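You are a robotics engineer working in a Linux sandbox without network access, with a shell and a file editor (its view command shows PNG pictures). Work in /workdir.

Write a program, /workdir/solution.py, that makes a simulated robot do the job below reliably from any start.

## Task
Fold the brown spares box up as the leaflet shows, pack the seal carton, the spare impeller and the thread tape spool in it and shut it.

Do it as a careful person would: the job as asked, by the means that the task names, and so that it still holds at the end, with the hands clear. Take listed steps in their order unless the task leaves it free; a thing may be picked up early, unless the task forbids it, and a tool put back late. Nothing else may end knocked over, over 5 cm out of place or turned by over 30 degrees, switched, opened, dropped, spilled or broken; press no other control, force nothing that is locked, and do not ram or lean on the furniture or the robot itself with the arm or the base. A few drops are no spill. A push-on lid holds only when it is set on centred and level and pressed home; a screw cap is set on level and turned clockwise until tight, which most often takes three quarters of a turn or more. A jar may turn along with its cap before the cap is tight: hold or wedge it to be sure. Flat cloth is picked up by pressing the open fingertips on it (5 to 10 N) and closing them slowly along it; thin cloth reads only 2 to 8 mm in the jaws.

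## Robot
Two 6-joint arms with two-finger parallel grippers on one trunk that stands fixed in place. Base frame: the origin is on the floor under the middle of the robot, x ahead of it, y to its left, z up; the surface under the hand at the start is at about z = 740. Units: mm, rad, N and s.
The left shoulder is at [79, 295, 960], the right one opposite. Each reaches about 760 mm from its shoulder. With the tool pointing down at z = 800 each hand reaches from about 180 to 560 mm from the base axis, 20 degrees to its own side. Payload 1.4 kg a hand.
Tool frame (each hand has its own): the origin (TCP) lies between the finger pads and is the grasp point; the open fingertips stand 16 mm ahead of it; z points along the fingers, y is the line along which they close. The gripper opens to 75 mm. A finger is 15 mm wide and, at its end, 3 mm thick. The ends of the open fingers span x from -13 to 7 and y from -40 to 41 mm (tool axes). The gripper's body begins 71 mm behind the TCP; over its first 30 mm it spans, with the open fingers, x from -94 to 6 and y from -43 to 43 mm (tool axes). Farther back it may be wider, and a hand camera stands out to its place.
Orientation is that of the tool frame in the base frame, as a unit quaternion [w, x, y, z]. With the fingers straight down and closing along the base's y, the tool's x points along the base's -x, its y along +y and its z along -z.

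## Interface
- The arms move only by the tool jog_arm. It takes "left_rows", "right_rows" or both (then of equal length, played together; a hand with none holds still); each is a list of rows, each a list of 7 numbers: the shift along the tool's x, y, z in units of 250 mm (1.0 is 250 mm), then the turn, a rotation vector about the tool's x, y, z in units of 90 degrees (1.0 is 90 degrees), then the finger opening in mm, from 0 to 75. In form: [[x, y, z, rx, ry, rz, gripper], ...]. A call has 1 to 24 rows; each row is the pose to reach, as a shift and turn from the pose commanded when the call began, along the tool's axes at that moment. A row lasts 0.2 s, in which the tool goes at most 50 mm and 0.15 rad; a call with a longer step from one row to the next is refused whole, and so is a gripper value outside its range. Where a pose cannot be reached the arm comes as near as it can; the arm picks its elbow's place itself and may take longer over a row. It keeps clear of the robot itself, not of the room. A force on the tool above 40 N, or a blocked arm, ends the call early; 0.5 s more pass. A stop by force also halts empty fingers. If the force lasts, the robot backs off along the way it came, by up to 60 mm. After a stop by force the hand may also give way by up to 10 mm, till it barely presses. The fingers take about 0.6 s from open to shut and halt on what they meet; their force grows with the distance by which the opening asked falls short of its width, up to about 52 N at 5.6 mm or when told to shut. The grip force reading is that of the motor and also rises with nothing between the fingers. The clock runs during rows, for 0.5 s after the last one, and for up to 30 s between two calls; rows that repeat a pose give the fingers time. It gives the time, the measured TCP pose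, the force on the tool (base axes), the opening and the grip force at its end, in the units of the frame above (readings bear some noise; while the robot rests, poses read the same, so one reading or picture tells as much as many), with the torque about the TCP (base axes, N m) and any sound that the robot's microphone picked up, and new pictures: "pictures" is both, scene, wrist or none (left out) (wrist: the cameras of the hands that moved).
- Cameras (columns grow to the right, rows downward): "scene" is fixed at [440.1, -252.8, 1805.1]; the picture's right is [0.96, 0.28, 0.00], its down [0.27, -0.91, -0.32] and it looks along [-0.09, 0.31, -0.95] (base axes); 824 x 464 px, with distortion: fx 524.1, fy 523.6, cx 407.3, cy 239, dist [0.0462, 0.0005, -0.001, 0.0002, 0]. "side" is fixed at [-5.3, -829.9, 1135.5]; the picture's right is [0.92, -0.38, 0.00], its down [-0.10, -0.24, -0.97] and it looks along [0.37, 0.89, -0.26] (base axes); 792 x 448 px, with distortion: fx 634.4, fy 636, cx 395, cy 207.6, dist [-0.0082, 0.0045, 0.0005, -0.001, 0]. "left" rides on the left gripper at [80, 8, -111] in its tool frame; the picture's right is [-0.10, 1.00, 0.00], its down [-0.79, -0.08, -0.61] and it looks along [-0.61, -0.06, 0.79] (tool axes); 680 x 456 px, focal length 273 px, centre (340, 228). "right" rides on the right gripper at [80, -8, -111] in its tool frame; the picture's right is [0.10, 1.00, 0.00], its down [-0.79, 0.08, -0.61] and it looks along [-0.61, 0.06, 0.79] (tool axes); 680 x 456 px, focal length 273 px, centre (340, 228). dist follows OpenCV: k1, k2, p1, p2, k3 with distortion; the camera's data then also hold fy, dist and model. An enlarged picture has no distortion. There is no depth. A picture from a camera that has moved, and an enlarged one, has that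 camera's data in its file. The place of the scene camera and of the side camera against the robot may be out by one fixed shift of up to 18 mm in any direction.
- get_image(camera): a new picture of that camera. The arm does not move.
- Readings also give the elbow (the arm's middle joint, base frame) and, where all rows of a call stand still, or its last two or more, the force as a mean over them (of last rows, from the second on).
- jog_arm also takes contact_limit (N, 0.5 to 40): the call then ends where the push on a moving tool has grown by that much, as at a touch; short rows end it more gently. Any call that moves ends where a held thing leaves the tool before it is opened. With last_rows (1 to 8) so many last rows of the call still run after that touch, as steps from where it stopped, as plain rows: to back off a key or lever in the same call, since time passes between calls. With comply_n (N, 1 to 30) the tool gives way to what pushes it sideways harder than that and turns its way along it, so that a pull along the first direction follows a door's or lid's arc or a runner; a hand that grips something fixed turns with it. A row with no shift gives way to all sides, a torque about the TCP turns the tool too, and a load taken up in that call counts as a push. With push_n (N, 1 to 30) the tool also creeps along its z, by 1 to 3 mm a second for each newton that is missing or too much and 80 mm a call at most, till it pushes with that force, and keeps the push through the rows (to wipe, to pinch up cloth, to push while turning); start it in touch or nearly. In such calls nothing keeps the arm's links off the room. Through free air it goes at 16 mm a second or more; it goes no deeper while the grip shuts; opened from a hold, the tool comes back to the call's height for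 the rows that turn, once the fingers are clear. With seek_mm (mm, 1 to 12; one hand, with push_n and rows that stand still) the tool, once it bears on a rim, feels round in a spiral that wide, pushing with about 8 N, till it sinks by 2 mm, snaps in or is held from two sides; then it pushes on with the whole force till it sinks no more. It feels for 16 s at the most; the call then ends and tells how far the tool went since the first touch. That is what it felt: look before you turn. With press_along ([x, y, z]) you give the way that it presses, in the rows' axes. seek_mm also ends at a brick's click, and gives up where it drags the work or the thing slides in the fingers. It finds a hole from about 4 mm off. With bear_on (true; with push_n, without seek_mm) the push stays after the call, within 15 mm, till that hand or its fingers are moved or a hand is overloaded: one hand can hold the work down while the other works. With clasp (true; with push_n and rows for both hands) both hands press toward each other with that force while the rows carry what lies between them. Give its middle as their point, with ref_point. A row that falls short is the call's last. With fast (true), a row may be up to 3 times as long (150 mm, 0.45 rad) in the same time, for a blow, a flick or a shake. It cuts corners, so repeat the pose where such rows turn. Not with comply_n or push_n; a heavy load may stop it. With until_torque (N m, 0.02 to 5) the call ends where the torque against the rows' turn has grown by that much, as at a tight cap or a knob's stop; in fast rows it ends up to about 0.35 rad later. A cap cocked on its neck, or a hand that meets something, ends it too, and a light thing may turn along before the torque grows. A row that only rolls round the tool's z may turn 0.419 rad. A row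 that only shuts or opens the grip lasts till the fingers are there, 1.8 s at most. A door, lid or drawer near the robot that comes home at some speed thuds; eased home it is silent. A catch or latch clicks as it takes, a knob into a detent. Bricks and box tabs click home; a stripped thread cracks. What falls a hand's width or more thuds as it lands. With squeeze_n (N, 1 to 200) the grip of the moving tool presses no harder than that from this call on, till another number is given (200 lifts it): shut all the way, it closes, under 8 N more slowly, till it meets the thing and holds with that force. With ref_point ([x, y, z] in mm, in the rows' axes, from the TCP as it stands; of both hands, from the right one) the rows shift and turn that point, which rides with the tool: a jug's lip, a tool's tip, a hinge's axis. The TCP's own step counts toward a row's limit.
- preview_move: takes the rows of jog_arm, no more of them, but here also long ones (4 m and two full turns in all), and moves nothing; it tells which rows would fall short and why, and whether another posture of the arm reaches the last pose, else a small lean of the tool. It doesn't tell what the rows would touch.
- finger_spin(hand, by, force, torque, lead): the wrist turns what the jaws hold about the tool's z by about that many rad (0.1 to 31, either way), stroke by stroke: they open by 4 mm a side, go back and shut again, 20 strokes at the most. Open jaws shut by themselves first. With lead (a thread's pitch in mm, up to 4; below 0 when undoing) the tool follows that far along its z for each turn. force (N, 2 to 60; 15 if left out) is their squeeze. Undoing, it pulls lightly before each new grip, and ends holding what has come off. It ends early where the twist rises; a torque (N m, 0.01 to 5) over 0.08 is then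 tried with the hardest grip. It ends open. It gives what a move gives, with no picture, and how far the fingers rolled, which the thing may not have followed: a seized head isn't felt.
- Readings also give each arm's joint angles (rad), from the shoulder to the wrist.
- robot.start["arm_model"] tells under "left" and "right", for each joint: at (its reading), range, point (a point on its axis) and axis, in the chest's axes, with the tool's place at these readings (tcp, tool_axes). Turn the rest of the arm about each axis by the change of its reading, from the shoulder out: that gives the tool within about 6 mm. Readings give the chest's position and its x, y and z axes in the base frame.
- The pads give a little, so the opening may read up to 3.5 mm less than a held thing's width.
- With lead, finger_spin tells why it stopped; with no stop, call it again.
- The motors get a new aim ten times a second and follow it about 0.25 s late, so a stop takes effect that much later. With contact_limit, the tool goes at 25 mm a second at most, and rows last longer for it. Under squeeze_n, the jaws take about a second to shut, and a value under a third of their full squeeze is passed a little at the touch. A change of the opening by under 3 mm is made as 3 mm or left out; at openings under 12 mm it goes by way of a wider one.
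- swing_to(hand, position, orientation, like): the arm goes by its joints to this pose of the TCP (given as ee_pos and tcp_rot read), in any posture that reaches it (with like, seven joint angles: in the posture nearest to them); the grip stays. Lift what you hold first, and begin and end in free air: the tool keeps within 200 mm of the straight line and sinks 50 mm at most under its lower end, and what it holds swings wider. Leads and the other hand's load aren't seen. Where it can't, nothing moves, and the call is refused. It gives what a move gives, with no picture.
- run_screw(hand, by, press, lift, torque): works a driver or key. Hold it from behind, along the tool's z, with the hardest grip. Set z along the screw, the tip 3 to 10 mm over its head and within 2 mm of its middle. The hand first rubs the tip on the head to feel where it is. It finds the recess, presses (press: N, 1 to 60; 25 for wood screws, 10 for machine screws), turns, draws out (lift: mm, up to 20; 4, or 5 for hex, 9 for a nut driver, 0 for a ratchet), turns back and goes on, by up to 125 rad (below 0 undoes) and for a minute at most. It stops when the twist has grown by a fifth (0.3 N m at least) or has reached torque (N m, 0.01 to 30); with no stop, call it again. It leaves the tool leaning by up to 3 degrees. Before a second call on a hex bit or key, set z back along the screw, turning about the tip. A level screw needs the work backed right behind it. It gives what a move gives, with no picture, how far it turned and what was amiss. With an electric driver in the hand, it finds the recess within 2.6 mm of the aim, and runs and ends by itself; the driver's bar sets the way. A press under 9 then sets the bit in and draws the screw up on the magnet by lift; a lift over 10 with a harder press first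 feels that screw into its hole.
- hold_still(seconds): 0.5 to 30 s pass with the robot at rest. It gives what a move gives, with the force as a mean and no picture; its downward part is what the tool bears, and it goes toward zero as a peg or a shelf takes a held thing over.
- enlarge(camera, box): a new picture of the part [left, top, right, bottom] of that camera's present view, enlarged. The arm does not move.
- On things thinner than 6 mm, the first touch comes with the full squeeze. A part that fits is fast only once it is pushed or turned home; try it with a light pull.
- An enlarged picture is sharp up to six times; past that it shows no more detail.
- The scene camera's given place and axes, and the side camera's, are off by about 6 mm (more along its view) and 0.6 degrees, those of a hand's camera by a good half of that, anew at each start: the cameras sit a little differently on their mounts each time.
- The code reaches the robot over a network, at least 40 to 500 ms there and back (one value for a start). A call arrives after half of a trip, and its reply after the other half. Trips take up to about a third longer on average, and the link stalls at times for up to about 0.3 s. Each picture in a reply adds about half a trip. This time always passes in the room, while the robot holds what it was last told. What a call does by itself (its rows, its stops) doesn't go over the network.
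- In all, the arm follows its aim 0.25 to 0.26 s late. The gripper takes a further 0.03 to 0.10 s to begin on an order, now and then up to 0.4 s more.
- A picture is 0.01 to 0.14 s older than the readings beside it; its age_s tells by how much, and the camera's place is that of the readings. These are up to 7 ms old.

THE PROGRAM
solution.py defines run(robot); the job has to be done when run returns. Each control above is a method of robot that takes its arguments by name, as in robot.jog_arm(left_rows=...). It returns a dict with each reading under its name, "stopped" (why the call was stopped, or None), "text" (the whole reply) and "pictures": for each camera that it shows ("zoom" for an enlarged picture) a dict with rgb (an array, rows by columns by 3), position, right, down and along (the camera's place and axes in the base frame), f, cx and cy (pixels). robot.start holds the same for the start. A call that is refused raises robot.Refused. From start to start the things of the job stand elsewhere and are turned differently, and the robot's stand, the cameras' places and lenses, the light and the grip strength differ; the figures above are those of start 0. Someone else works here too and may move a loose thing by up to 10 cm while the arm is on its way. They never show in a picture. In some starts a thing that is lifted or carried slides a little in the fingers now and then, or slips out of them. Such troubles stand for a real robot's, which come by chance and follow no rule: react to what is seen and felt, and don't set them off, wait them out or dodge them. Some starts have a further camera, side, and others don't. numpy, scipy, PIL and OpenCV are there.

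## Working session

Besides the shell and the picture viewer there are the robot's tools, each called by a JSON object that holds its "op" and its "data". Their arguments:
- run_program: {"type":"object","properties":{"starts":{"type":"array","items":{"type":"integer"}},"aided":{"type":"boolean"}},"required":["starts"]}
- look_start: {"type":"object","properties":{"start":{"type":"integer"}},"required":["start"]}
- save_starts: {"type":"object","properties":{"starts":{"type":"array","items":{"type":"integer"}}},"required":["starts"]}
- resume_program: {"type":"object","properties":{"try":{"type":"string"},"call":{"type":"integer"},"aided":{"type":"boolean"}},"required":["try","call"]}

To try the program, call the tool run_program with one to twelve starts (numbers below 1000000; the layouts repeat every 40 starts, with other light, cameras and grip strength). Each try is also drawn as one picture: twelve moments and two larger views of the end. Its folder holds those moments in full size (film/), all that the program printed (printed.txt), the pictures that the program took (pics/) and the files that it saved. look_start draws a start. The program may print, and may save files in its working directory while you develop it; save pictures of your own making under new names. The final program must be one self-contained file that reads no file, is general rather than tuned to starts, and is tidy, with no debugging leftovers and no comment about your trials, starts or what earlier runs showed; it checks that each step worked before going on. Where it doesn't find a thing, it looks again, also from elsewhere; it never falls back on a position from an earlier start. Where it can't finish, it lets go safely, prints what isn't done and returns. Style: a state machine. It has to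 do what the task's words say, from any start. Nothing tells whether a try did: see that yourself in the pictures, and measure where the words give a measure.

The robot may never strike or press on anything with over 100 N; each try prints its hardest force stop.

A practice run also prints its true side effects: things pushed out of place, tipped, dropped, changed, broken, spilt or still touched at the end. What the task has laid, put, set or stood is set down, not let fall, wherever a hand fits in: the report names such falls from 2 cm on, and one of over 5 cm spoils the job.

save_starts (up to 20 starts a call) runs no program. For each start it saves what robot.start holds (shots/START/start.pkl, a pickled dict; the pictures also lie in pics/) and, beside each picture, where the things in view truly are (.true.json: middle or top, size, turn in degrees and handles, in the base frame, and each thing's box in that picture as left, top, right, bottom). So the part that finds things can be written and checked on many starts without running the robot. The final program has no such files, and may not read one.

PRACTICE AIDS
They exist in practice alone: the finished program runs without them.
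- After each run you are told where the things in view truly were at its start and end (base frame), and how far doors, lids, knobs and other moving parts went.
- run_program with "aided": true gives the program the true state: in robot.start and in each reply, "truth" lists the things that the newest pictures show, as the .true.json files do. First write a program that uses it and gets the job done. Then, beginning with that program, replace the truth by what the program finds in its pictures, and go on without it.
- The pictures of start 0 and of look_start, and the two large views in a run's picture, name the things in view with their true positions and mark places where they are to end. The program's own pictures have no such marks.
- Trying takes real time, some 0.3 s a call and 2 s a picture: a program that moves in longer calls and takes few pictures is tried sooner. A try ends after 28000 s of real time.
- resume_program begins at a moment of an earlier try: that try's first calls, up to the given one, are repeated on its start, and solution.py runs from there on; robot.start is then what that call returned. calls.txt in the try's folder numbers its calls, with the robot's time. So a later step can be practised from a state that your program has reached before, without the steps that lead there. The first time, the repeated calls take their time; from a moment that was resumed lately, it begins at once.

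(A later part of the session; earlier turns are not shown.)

View /workdir/m1.png

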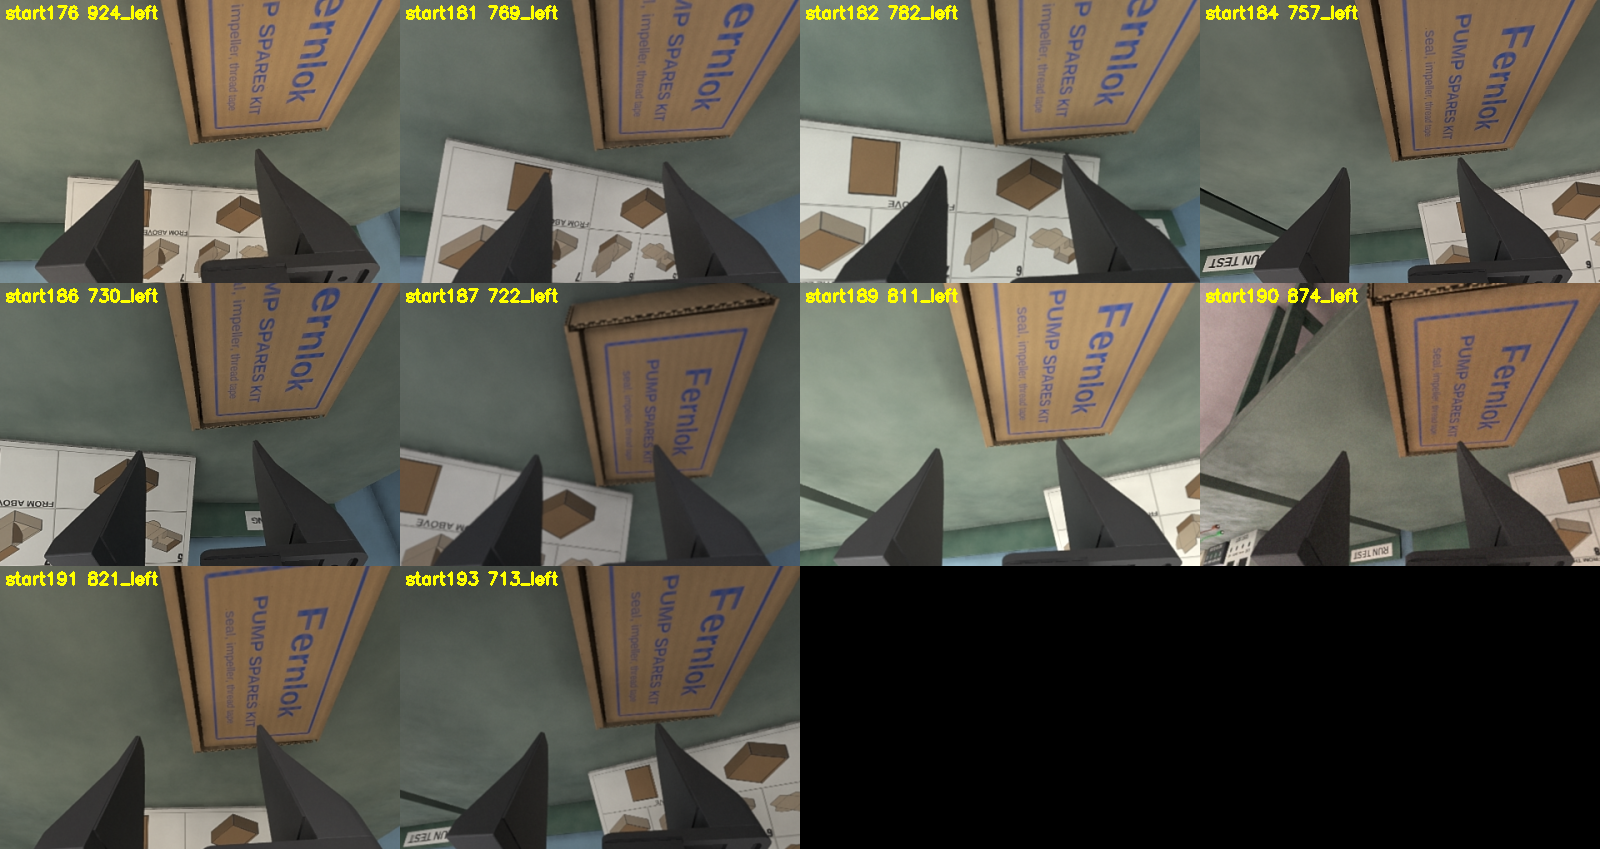

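```bash
cd /workdir && ls runs/104_start190/pics/*.png | sed 's/.*\///' | sort -n | tail -14 | tr '\n' ' '; python - <<'E'
import glob,cv2,numpy as np,json
d='/workdir/runs/104_start190'
fs=sorted(glob.glob(d+'/pics/*.png'),key=lambda f:int(f.split('/')[-1].split('_')[0]))[-8:]
ims=[]
for f in fs:
    im=cv2.imread(f)
    if 'scene' in f:
        j=json.load(open(f[:-4]+'.json')); j=j.get('camera',j) if isinstance(j.get('camera'),dict) else j
        p=np.array([439,42,770])-np.array(j['position']); c=[p@np.array(j[k]) for k in('right','down','along')]
        F=j.get('f',j.get('fx')); u,v=int(c[0]/c[2]*F+j['cx']),int(c[1]/c[2]*F+j['cy']); im=im[max(v-67,0):v+67,max(u-100,0):u+100]
    im=cv2.resize(im,(400,268),interpolation=cv2.INTER_CUBIC); cv2.putText(im,f.split('/')[-1][:-4],(5,18),0,.55,(0,255,255),2); ims.append(im)
cv2.imwrite('/workdir/m1.png',np.vstack([np.hstack(ims[i:i+4]) for i in (0,4)]))
E
```

```text
796_scene.png 799_right.png 803_right.png 808_right.png 831_right.png 832_scene.png 837_left.png 838_scene.png 840_left.png 844_left.png 845_scene.png 850_right.png 854_left.png 874_left.png 
```

View /workdir/m1.png

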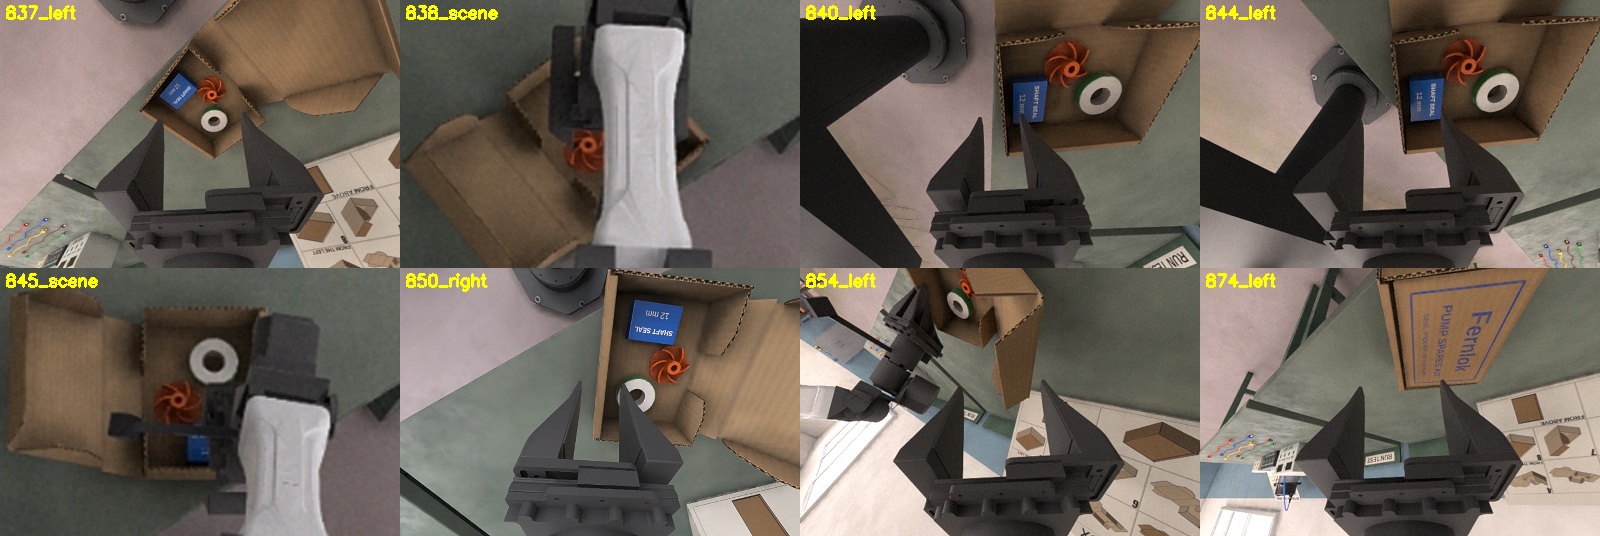

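View /workdir/runs/104_start190/film/11_2098s.png

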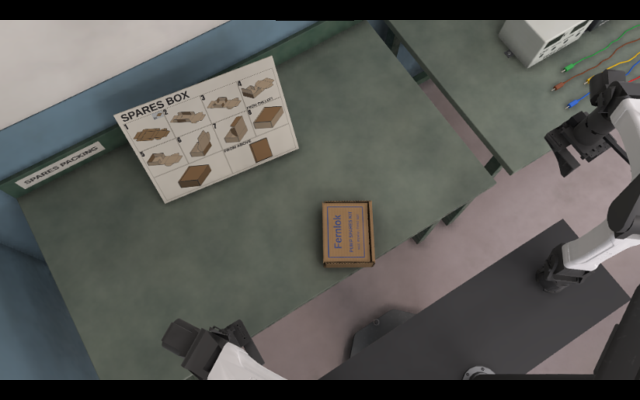

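```bash
cd /workdir && cat > t22.py <<'E'
import re,glob,sys
for fn in sorted(glob.glob('runs/101_*/log.txt')+glob.glob('runs/099_*/log.txt')):
    st=''; out=[]; cur={}
    for l in open(fn):
        if l.startswith('=='): st=l.split()[1]
        ds=re.findall(r"\{[^{}]*\}",l)
        for d in ds:
            try: d=eval(d)
            except: continue
            for k,v in d.items():
                if isinstance(v,float) and k in('R','RB','LB','L'):
                    if st in('WINGS','BACK_WALL','PACK','SHUT') and k[0]=='R': out.append(f'{st[0]}:{l.split()[0]}:{k}={v}')
                    cur[k]=v
        if l.startswith('== WINGS') and not out: out.append(f"[R={cur.get('R')} RB={cur.get('RB')}]")
    print(fn[5:-8],' '.join(out[:1]+out[1:][-5:]),'END',cur)
E
python t22.py | cut -c1-250 | head -20; sed -n 15,26p dev.py | cut -c1-260
```

```text
099_start0 [R=88.7 RB=87.3] S:pressed:R=89.7 END {'L': 89.1, 'R': 89.7, 'LB': 89.2, 'RB': 87.3}
099_start31 [R=90.1 RB=88.0] W:held:RB=87.1 W:seen:R=89.0 P:seen:RB=88.0 END {'L': 89.1, 'LB': 89.3, 'R': 89.0, 'RB': 88.0}
099_start32 [R=90.0 RB=87.6] W:seen:RB=86.6 P:seen:RB=87.7 END {'L': 89.5, 'LB': 89.4, 'R': 90.0, 'RB': 87.7}
099_start33 [R=90.0 RB=88.2] W:seen:R=88.7 W:held:RB=87.1 P:put:RB=88.2 S:pressed:R=89.7 END {'L': 89.5, 'R': 89.7, 'LB': 89.2, 'RB': 88.2}
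099_start34 [R=89.0 RB=88.2] W:held:RB=87.2 P:seen:RB=88.4 END {'R': 89.0, 'L': 89.7, 'RB': 88.4, 'LB': 90.0}
099_start35 [R=90.1 RB=87.9] W:pinched:RB=87.0 END {'L': 89.7, 'R': 90.1, 'LB': 89.3, 'RB': 87.0}
099_start36 [R=90.1 RB=88.7] W:held:RB=87.3 W:seen:R=88.6 P:picked:RB=88.8 S:lid:R=89.5 END {'L': 89.8, 'R': 89.5, 'LB': 89.3, 'RB': 88.8}
099_start37 [R=90.2 RB=87.9] W:pinched:RB=87.0 P:seen:RB=87.9 P:packed:R=89.3 END {'L': 88.9, 'LB': 89.3, 'R': 89.3, 'RB': 87.9}
099_start38 [R=90.0 RB=87.6] W:pinched:R=89.1 W:pinched:RB=86.6 B:seen:RB=87.8 S:lid:RB=89.3 END {'R': 89.1, 'L': 88.8, 'LB': 89.6, 'RB': 89.3}
099_start39 [R=90.2 RB=87.8] W:pinched:R=89.3 W:held:RB=86.8 P:put:RB=88.0 END {'L': 89.7, 'R': 89.3, 'LB': 89.3, 'RB': 88.0}
101_start120  END {'L': 8.6}
101_start128 [R=88.7 RB=87.6] S:lid:RB=89.3 S:pressed:R=89.7 END {'R': 89.7, 'L': 89.7, 'RB': 89.3, 'LB': 89.3}
101_start135 [R=90.1 RB=87.8] W:pinched:R=89.1 W:pinched:RB=86.8 P:seen:RB=87.9 END {'L': 89.1, 'R': 89.1, 'RB': 87.9, 'LB': 90.0}
101_start137 [R=90.3 RB=87.5] W:held:R=89.3 W:held:RB=86.6 P:picked:RB=87.8 S:lid:RB=89.3 END {'L': 88.9, 'R': 89.3, 'LB': 90.0, 'RB': 89.3}
101_start139 [R=88.4 RB=87.7] W:pinched:RB=86.8 P:seen:RB=88.0 END {'L': 89.7, 'R': 88.4, 'RB': 88.0, 'LB': 89.5}
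101_start143 [R=90.0 RB=87.5] W:pinched:R=89.1 W:held:RB=86.5 P:seen:RB=87.8 S:lid:RB=90.0 END {'L': 89.7, 'R': 89.1, 'RB': 90.0, 'LB': 88.3}
101_start148 [R=90.1 RB=87.5] W:seen:R=88.9 B:seen:RB=86.6 P:seen:RB=88.0 END {'R': 88.9, 'L': 89.1, 'RB': 88.0, 'LB': 90.0}
101_start152 [R=90.2 RB=87.4] END {'L': 89.2, 'R': 90.2, 'LB': 89.2, 'RB': 87.4}
101_start155 [R=90.3 RB=87.7] W:held:RB=86.8 P:picked:RB=87.9 S:lid:RB=90.0 END {'L': 89.0, 'R': 90.3, 'LB': 88.2, 'RB': 90.0}
101_start156 [R=90.1 RB=88.0] W:held:RB=87.1 B:seen:R=89.1 P:picked:RB=88.1 END {'L': 89.1, 'R': 89.1, 'LB': 89.5, 'RB': 88.1}
            s.cams[cam]=r['pictures'][cam]; d=things(r); s.th.update(d)
            for n,x in d.items():
                if 'now' in x and n[17:] in SH: s.ang[SH[n[17:]]]=round(x['now'],1)
    def loc(s,p): Rb,tb=s.rig.belief.box(); return Rb.T@(p-tb)
    def say(s,t,h=None,pic=None):
        s.upd(); Rb,tb=s.rig.belief.box()
        for n in('seal carton','spare impeller','thread tape spool'):
            if n in s.th and n in t: x=s.th[n]; t+=f" true {x['centre']} yaw {x['yaw']} tilt {x['tilt']} inbox {s.loc(np.array(x['centre']))}"
        ch={k:v for k,v in s.ang.items() if abs(v-s.said.get(k,0))>.9}; s.said.update(ch); b=s.th['brown spares box']; Rb=s.rig.belief.box()[0]
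        a=s.rig.arms.get(h); snd=[l for l in s.rig.reply['text'].split('\n') if 'sound' in l or 'heard' in l]
        print(t,ch,[int(x) for x in b['centre'][:2]],b['yaw'],*(['tilt',b['tilt'],b['centre'][2]] if b['tilt'] else []),*([f"{s.loc(s.rig.tip(h)[0])} F{Rb.T@a.felt} g{a.gap}/{a.squeeze}"] if h else []),*([f'hold {s.rig.arms[other(h)].felt[2]}'] if h and s.rig.
        if pic: s.pic(*pic)
```

```bash
cd /workdir && cmp solution.py cand_103.py && echo same && wc -l solution.py core.py sv.py job.py && ls && python -m py_compile solution.py && echo compiles
```

```text
same
  2619 solution.py
   886 core.py
   297 sv.py
  1432 job.py
  5234 total
__pycache__
a.log
b.log
bel.py
boxm.py
build.py
cal1.py
cal2.py
cal3.py
cand_100.py
cand_103.py
core.py
core_12.py
core_13.py
core_14.py
core_15.py
core_16.py
core_17.py
core_18.py
core_v1.py
core_v2.py
crop.py
d1.txt
d2.txt
d3.txt
dev.py
dry.py
e1.py
e2.py
e3.py
e4.py
ed.py
ends.py
exp_ears.py
exp_pinch.py
fallback_095.py
final.py
final_old.py
fold.py
fr.py
geo.py
gp.py
jd.py
job.py
job_12.py
job_13.py
job_14.py
job_15.py
job_16.py
job_17.py
job_18.py
job_v1.py
job_v2.py
job_v3.py
kin.py
last.py
leaf.py
lib0.py
lib1.py
lib2.py
lint.py
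m.png
m1.png
mont.py
p1.py
p2.py
p3.py
p4.py
p5.py
p6.py
p7.py
p8.py
p9.py
pics
pst.py
pst2.py
reach.py
rect.py
relook.py
runs
scan.py
scan2.py
scan3.py
shots
solution.py
start0
state
stub.py
summ.py
sv.py
sv_15.py
sv_16.py
sv_17.py
sv_18.py
sv_v2.py
sv_v3.py
t1.py
t10.py
t11.py
t12.py
t13.py
t14.py
t15.py
t16.py
t17.py
t18.py
t19.py
t2.py
t20.py
t21.py
t22.py
t3.py
t4.py
t5.py
t6.py
t7.py
t8.py
t9.py
t_cal.py
t_clr.py
t_ekf.py
t_hold.py
t_look.py
t_meet.py
t_meet2.py
t_meet3.py
t_meet4.py
t_parts.py
t_pick.py
tips.py
top.py
top2.py
vis.py
wrap.py
compiles
```

```bash
cd /workdir && sed -n 1,40p solution.py && grep -n "^def \|^class \|^    def " job.py
```

```text
"""Folds the spares box, packs the three parts in it and shuts it.

The arms are soft and their readings are off, so a Kalman filter keeps track of the joints' offsets, the cameras'
mounts, the box's place and its creases from the card's outline in the pictures. For each step a planner picks a
hand, a grasp and a place for the box. A state machine takes the leaflet's steps one by one and checks each of them.
The wings and the flap are creased while the lid still lies flat; they go in when it is shut.
"""
import re
from collections import Counter
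from contextlib import suppress
from enum import Enum
from itertools import compress, islice, product

import cv2
import numpy as np
from scipy.ndimage import distance_transform_edt, map_coordinates
from scipy.sparse import csr_matrix
from scipy.sparse.csgraph import dijkstra
from scipy.spatial import cKDTree
from scipy.spatial.transform import Rotation

HANDS = ('left', 'right')
BENCH = 740.0
SHELF_FRONT, SHELF_END, SHELF_BOTTOM, SHELF_TOP = 158, 420, 815, 869        # of the robot's trunk
X, Y, Z = np.eye(3)
rad = np.radians


class Trouble(Exception):
    """A step did not go as planned."""


# ---------------------------------------------------------------- geometry

def unit(v):
    return np.asarray(v, float) / np.linalg.norm(v)


def turn(axis, angle):
    """Rotation about a unit axis by an angle in radians."""
16:def sin(angle):
20:def cos(angle):
24:def heading(angle):
28:def ray(angle):
32:def between(a, b, step):
37:def filled_in(path, count):
42:def springs_back_to(angle):
47:def gap_between(moving, fixed, shifts):
53:class Way:
63:    def keys(self):
67:class Across(Way):
72:    def __init__(self, name, side, lean, along=0):
84:    def pose(self, x, w, tilt, y=0):
89:    def polar(self, radius, angle):
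93:    def scoop_keys(self):
97:class Pinch(Across):
102:    def keys(self):
107:class Swing(Across):
112:    def __init__(self, name, side, lean, top):
117:    def viewing(self):
120:    def keys(self):
125:class Stand(Swing):
128:    def keys(self):
132:class Grasp(Way):
137:    def __init__(self, name, angles, flip, lean):
146:    def pose(self, back=0, **angles):
150:    def keys(self):
154:class Handle(Grasp):
157:    def __init__(self, name, angles, flip, lean, rise):
163:def handles(names, angles):
168:class EarTurn(Grasp):
173:    def __init__(self, name, angles, flip, lean):
179:    def at(self, angle, back=0):
182:    def start(self):
185:    def first(self, back=0):
188:    def keys(self):
193:class Lift(Grasp):
198:    def __init__(self, name, angles, flip, lean):
202:    def keys(self):
206:class WallGrasp(Way):
211:    def __init__(self, u, flip, lean):
215:    def pose(self, back=0):
218:    def keys(self):
222:def wall_grasps():
226:class Shut(Way):
237:    def __init__(self, angles, side, lean, u):
247:    def at(self, wall, lid, tilt, gap, back=0):
254:    def push(self, wall, lid, tilt, gap):
258:    def keys(self):
263:class PressShut(Shut):
266:    def keys(self):
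270:class Hold(Way):
275:    def __init__(self, v, direction, lean):
281:    def pose(self, up=0):
284:    def keys(self):
288:def holds(*spots):
292:class Roll(Across):
302:    def __init__(self, side, lean):
309:    def by_inner_wall(self, wall, bend, radius):
314:    def deep(self, wall, top, back=0):
318:    def behind(self, wall, off=0, back=0):
325:    def astride(self, height, tilt, gap):
329:    def keys(self):
336:class Take:
339:    def __init__(self, direction, lean):
344:    def pose(self, place, up=0):
348:class Put(Way):
355:    def __init__(self, part, direction, lean, hands, others):
372:    def fingers(self, gap, height):
377:    def pose(self, up=0, spot=None):
380:    def keys(self):
384:def place_frames(places):
392:class Planner:
399:    def __init__(self, rig, scout):
406:    def note_failure(self):
409:    def failures(self, hand, way):
413:    def voxels(self, points):
417:    def map_room(self):
424:    def room(self, points, places):
429:    def on_bench(self, places, points):
434:    def free(self, places):
440:    def clear_of_box(self, ways):
460:    def pair(self, ways, holding):
466:    def joints(self, hand, way, places):
472:    def reaches(self, hand, ways, places, wanted):
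482:    def ranked(self, hand, ways, place, avoid, wanted):
492:    def at(self, place, ways, holding, wanted):
509:    def change(self, start, goal):
514:    def standing_sides(self):
517:    def routes(self):
540:    def station(self, ways, holding, wanted, farthest=np.inf):
565:    def surest(self, ways, holding):
573:    def path(self, goal):
579:    def carrier(self, route):
608:class Carrier:
613:    def __init__(self, rig, scout, planner):
617:    def note(self, *args, **options):
620:    def trees(self, hand, part):
627:    def worth(self, hand, poses, gap, trees):
635:    def takes(self, hand, part, place, leans, trees, crosswise=False):
642:    def confirm(self, hand, part):
651:    def straddle(self, hand, part, take):
667:    def pick(self, hand, part, take):
685:    def still_holds(self, hand, part):
689:    def release(self, hand, gap, up):
695:    def set_down(self, hand, part, take, place):
706:    def move_aside(self, part):
726:    def pull(self, part):
752:    def make_handy(self, part):
761:    def clear_away(self):
771:class Folder:
774:    def __init__(self, rig, scout):
780:    def note(self, *args, **options):
783:    def leg(self, pose, **options):
787:    def local(self, point):
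791:    def miss(self, hand, pose):
795:    def insist(self, hand, pose, direction):
806:    def approach(self, hand, pose, grip):
814:    def check(self, hand, guesses=({},)):
818:    def has_card(self, hand):
821:    def prepare(self, ways, holding=()):
854:    def slide(self, goal, hand, way):
881:    def ease_out(self, name):
885:    def hold(self, hand, way, press=12):
891:    def let_go(self, hand, way):
895:    def measure(self, hand, spread=8, otherwise=(), **expected):
902:    def pinch(self, hand, way):
950:    def scoop(self, hand, way):
969:    def swing(self, hand, way):
987:    def lift_edge(self, hand, way):
994:    def stand(self, names):
1007:    def lift_inner_wall(self):
1011:    def turn_an_ear(self, names):
1021:    def turn_ear(self, hand, way):
1037:    def raise_wall(self, hand, way):
1052:    def break_top(self, hand, way):
1085:    def tuck(self, hand, way):
1101:    def clamp(self, hand, way):
1120:    def roll(self):
1136:    def grasp_wall(self, hand, way):
1144:    def release_wall(self, hand, way):
1147:    def lift_lid(self):
1166:    def push_lid(self, hand, way, path):
1175:    def push_lid_upright(self):
1191:    def raise_back_wall(self):
1199:    def lower(self, hand, way):
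1211:    def pack(self, part):
1250:    def shut(self):
1269:    def press_lid(self, hand, way):
1279:    def shut_fully(self):
1287:class State(Enum):
1301:class Job:
1306:    def __init__(self, robot):
1314:    def troubles(self):
1318:    def run(self):
1333:    def short_of(self, **angles):
1336:    def survey(self):
1340:    def sides(self):
1347:    def back_ears(self):
1354:    def front_ears(self):
1364:    def front_wall(self):
1371:    def wings(self):
1378:    def back_wall(self):
1387:    def pack(self):
1396:    def shut(self):
1410:    def let_go(self):
1417:    def recover(self):
1423:    def give_up(self):
1431:def run(robot):
```

View /workdir/start0/pics/000_scene.png

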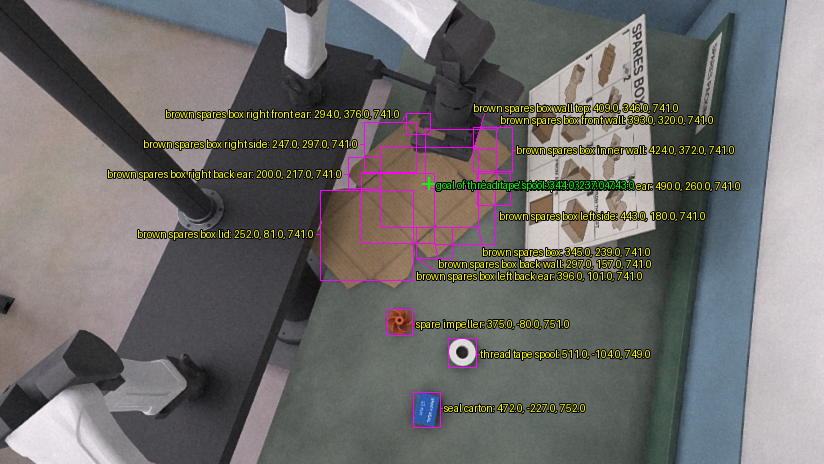

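```bash
cd /workdir; ls pics runs | head -80
```

```text
pics:

runs:
003_start4
004_start16
005_start16
006_start16
007_start16
008_start13
009_start1
010_start1
011_start1
011_start19
011_start7
012_start1
013_start1
014_start1
015_start1
016_start1
017_start1
018_start1
019_start1
020_start11
020_start8
021_start11
022_start13
023_start11
023_start21
024_start11
024_start21
025_start13
026_start13
027_start13
027_start9
028_start13
029_start13
030_start13
031_start13
032_start13
033_start13
034_start10
035_start10
036_start10
037_start10
038_start10
039_start10
040_start10
041_start10
042_start10
043_start10
044_start10
045_start10
046_start10
047_start10
048_start10
049_start10
050_start10
051_start10
052_start10
053_start10
054_start10
055_start10
056_start10
057_start10
058_start10
059_start10
060_start10
061_start10
062_start10
063_start10
064_start10
065_start10
066_start10
067_start10
068_start10
069_start10
070_start10
071_start10
072_start10
073_start10
```

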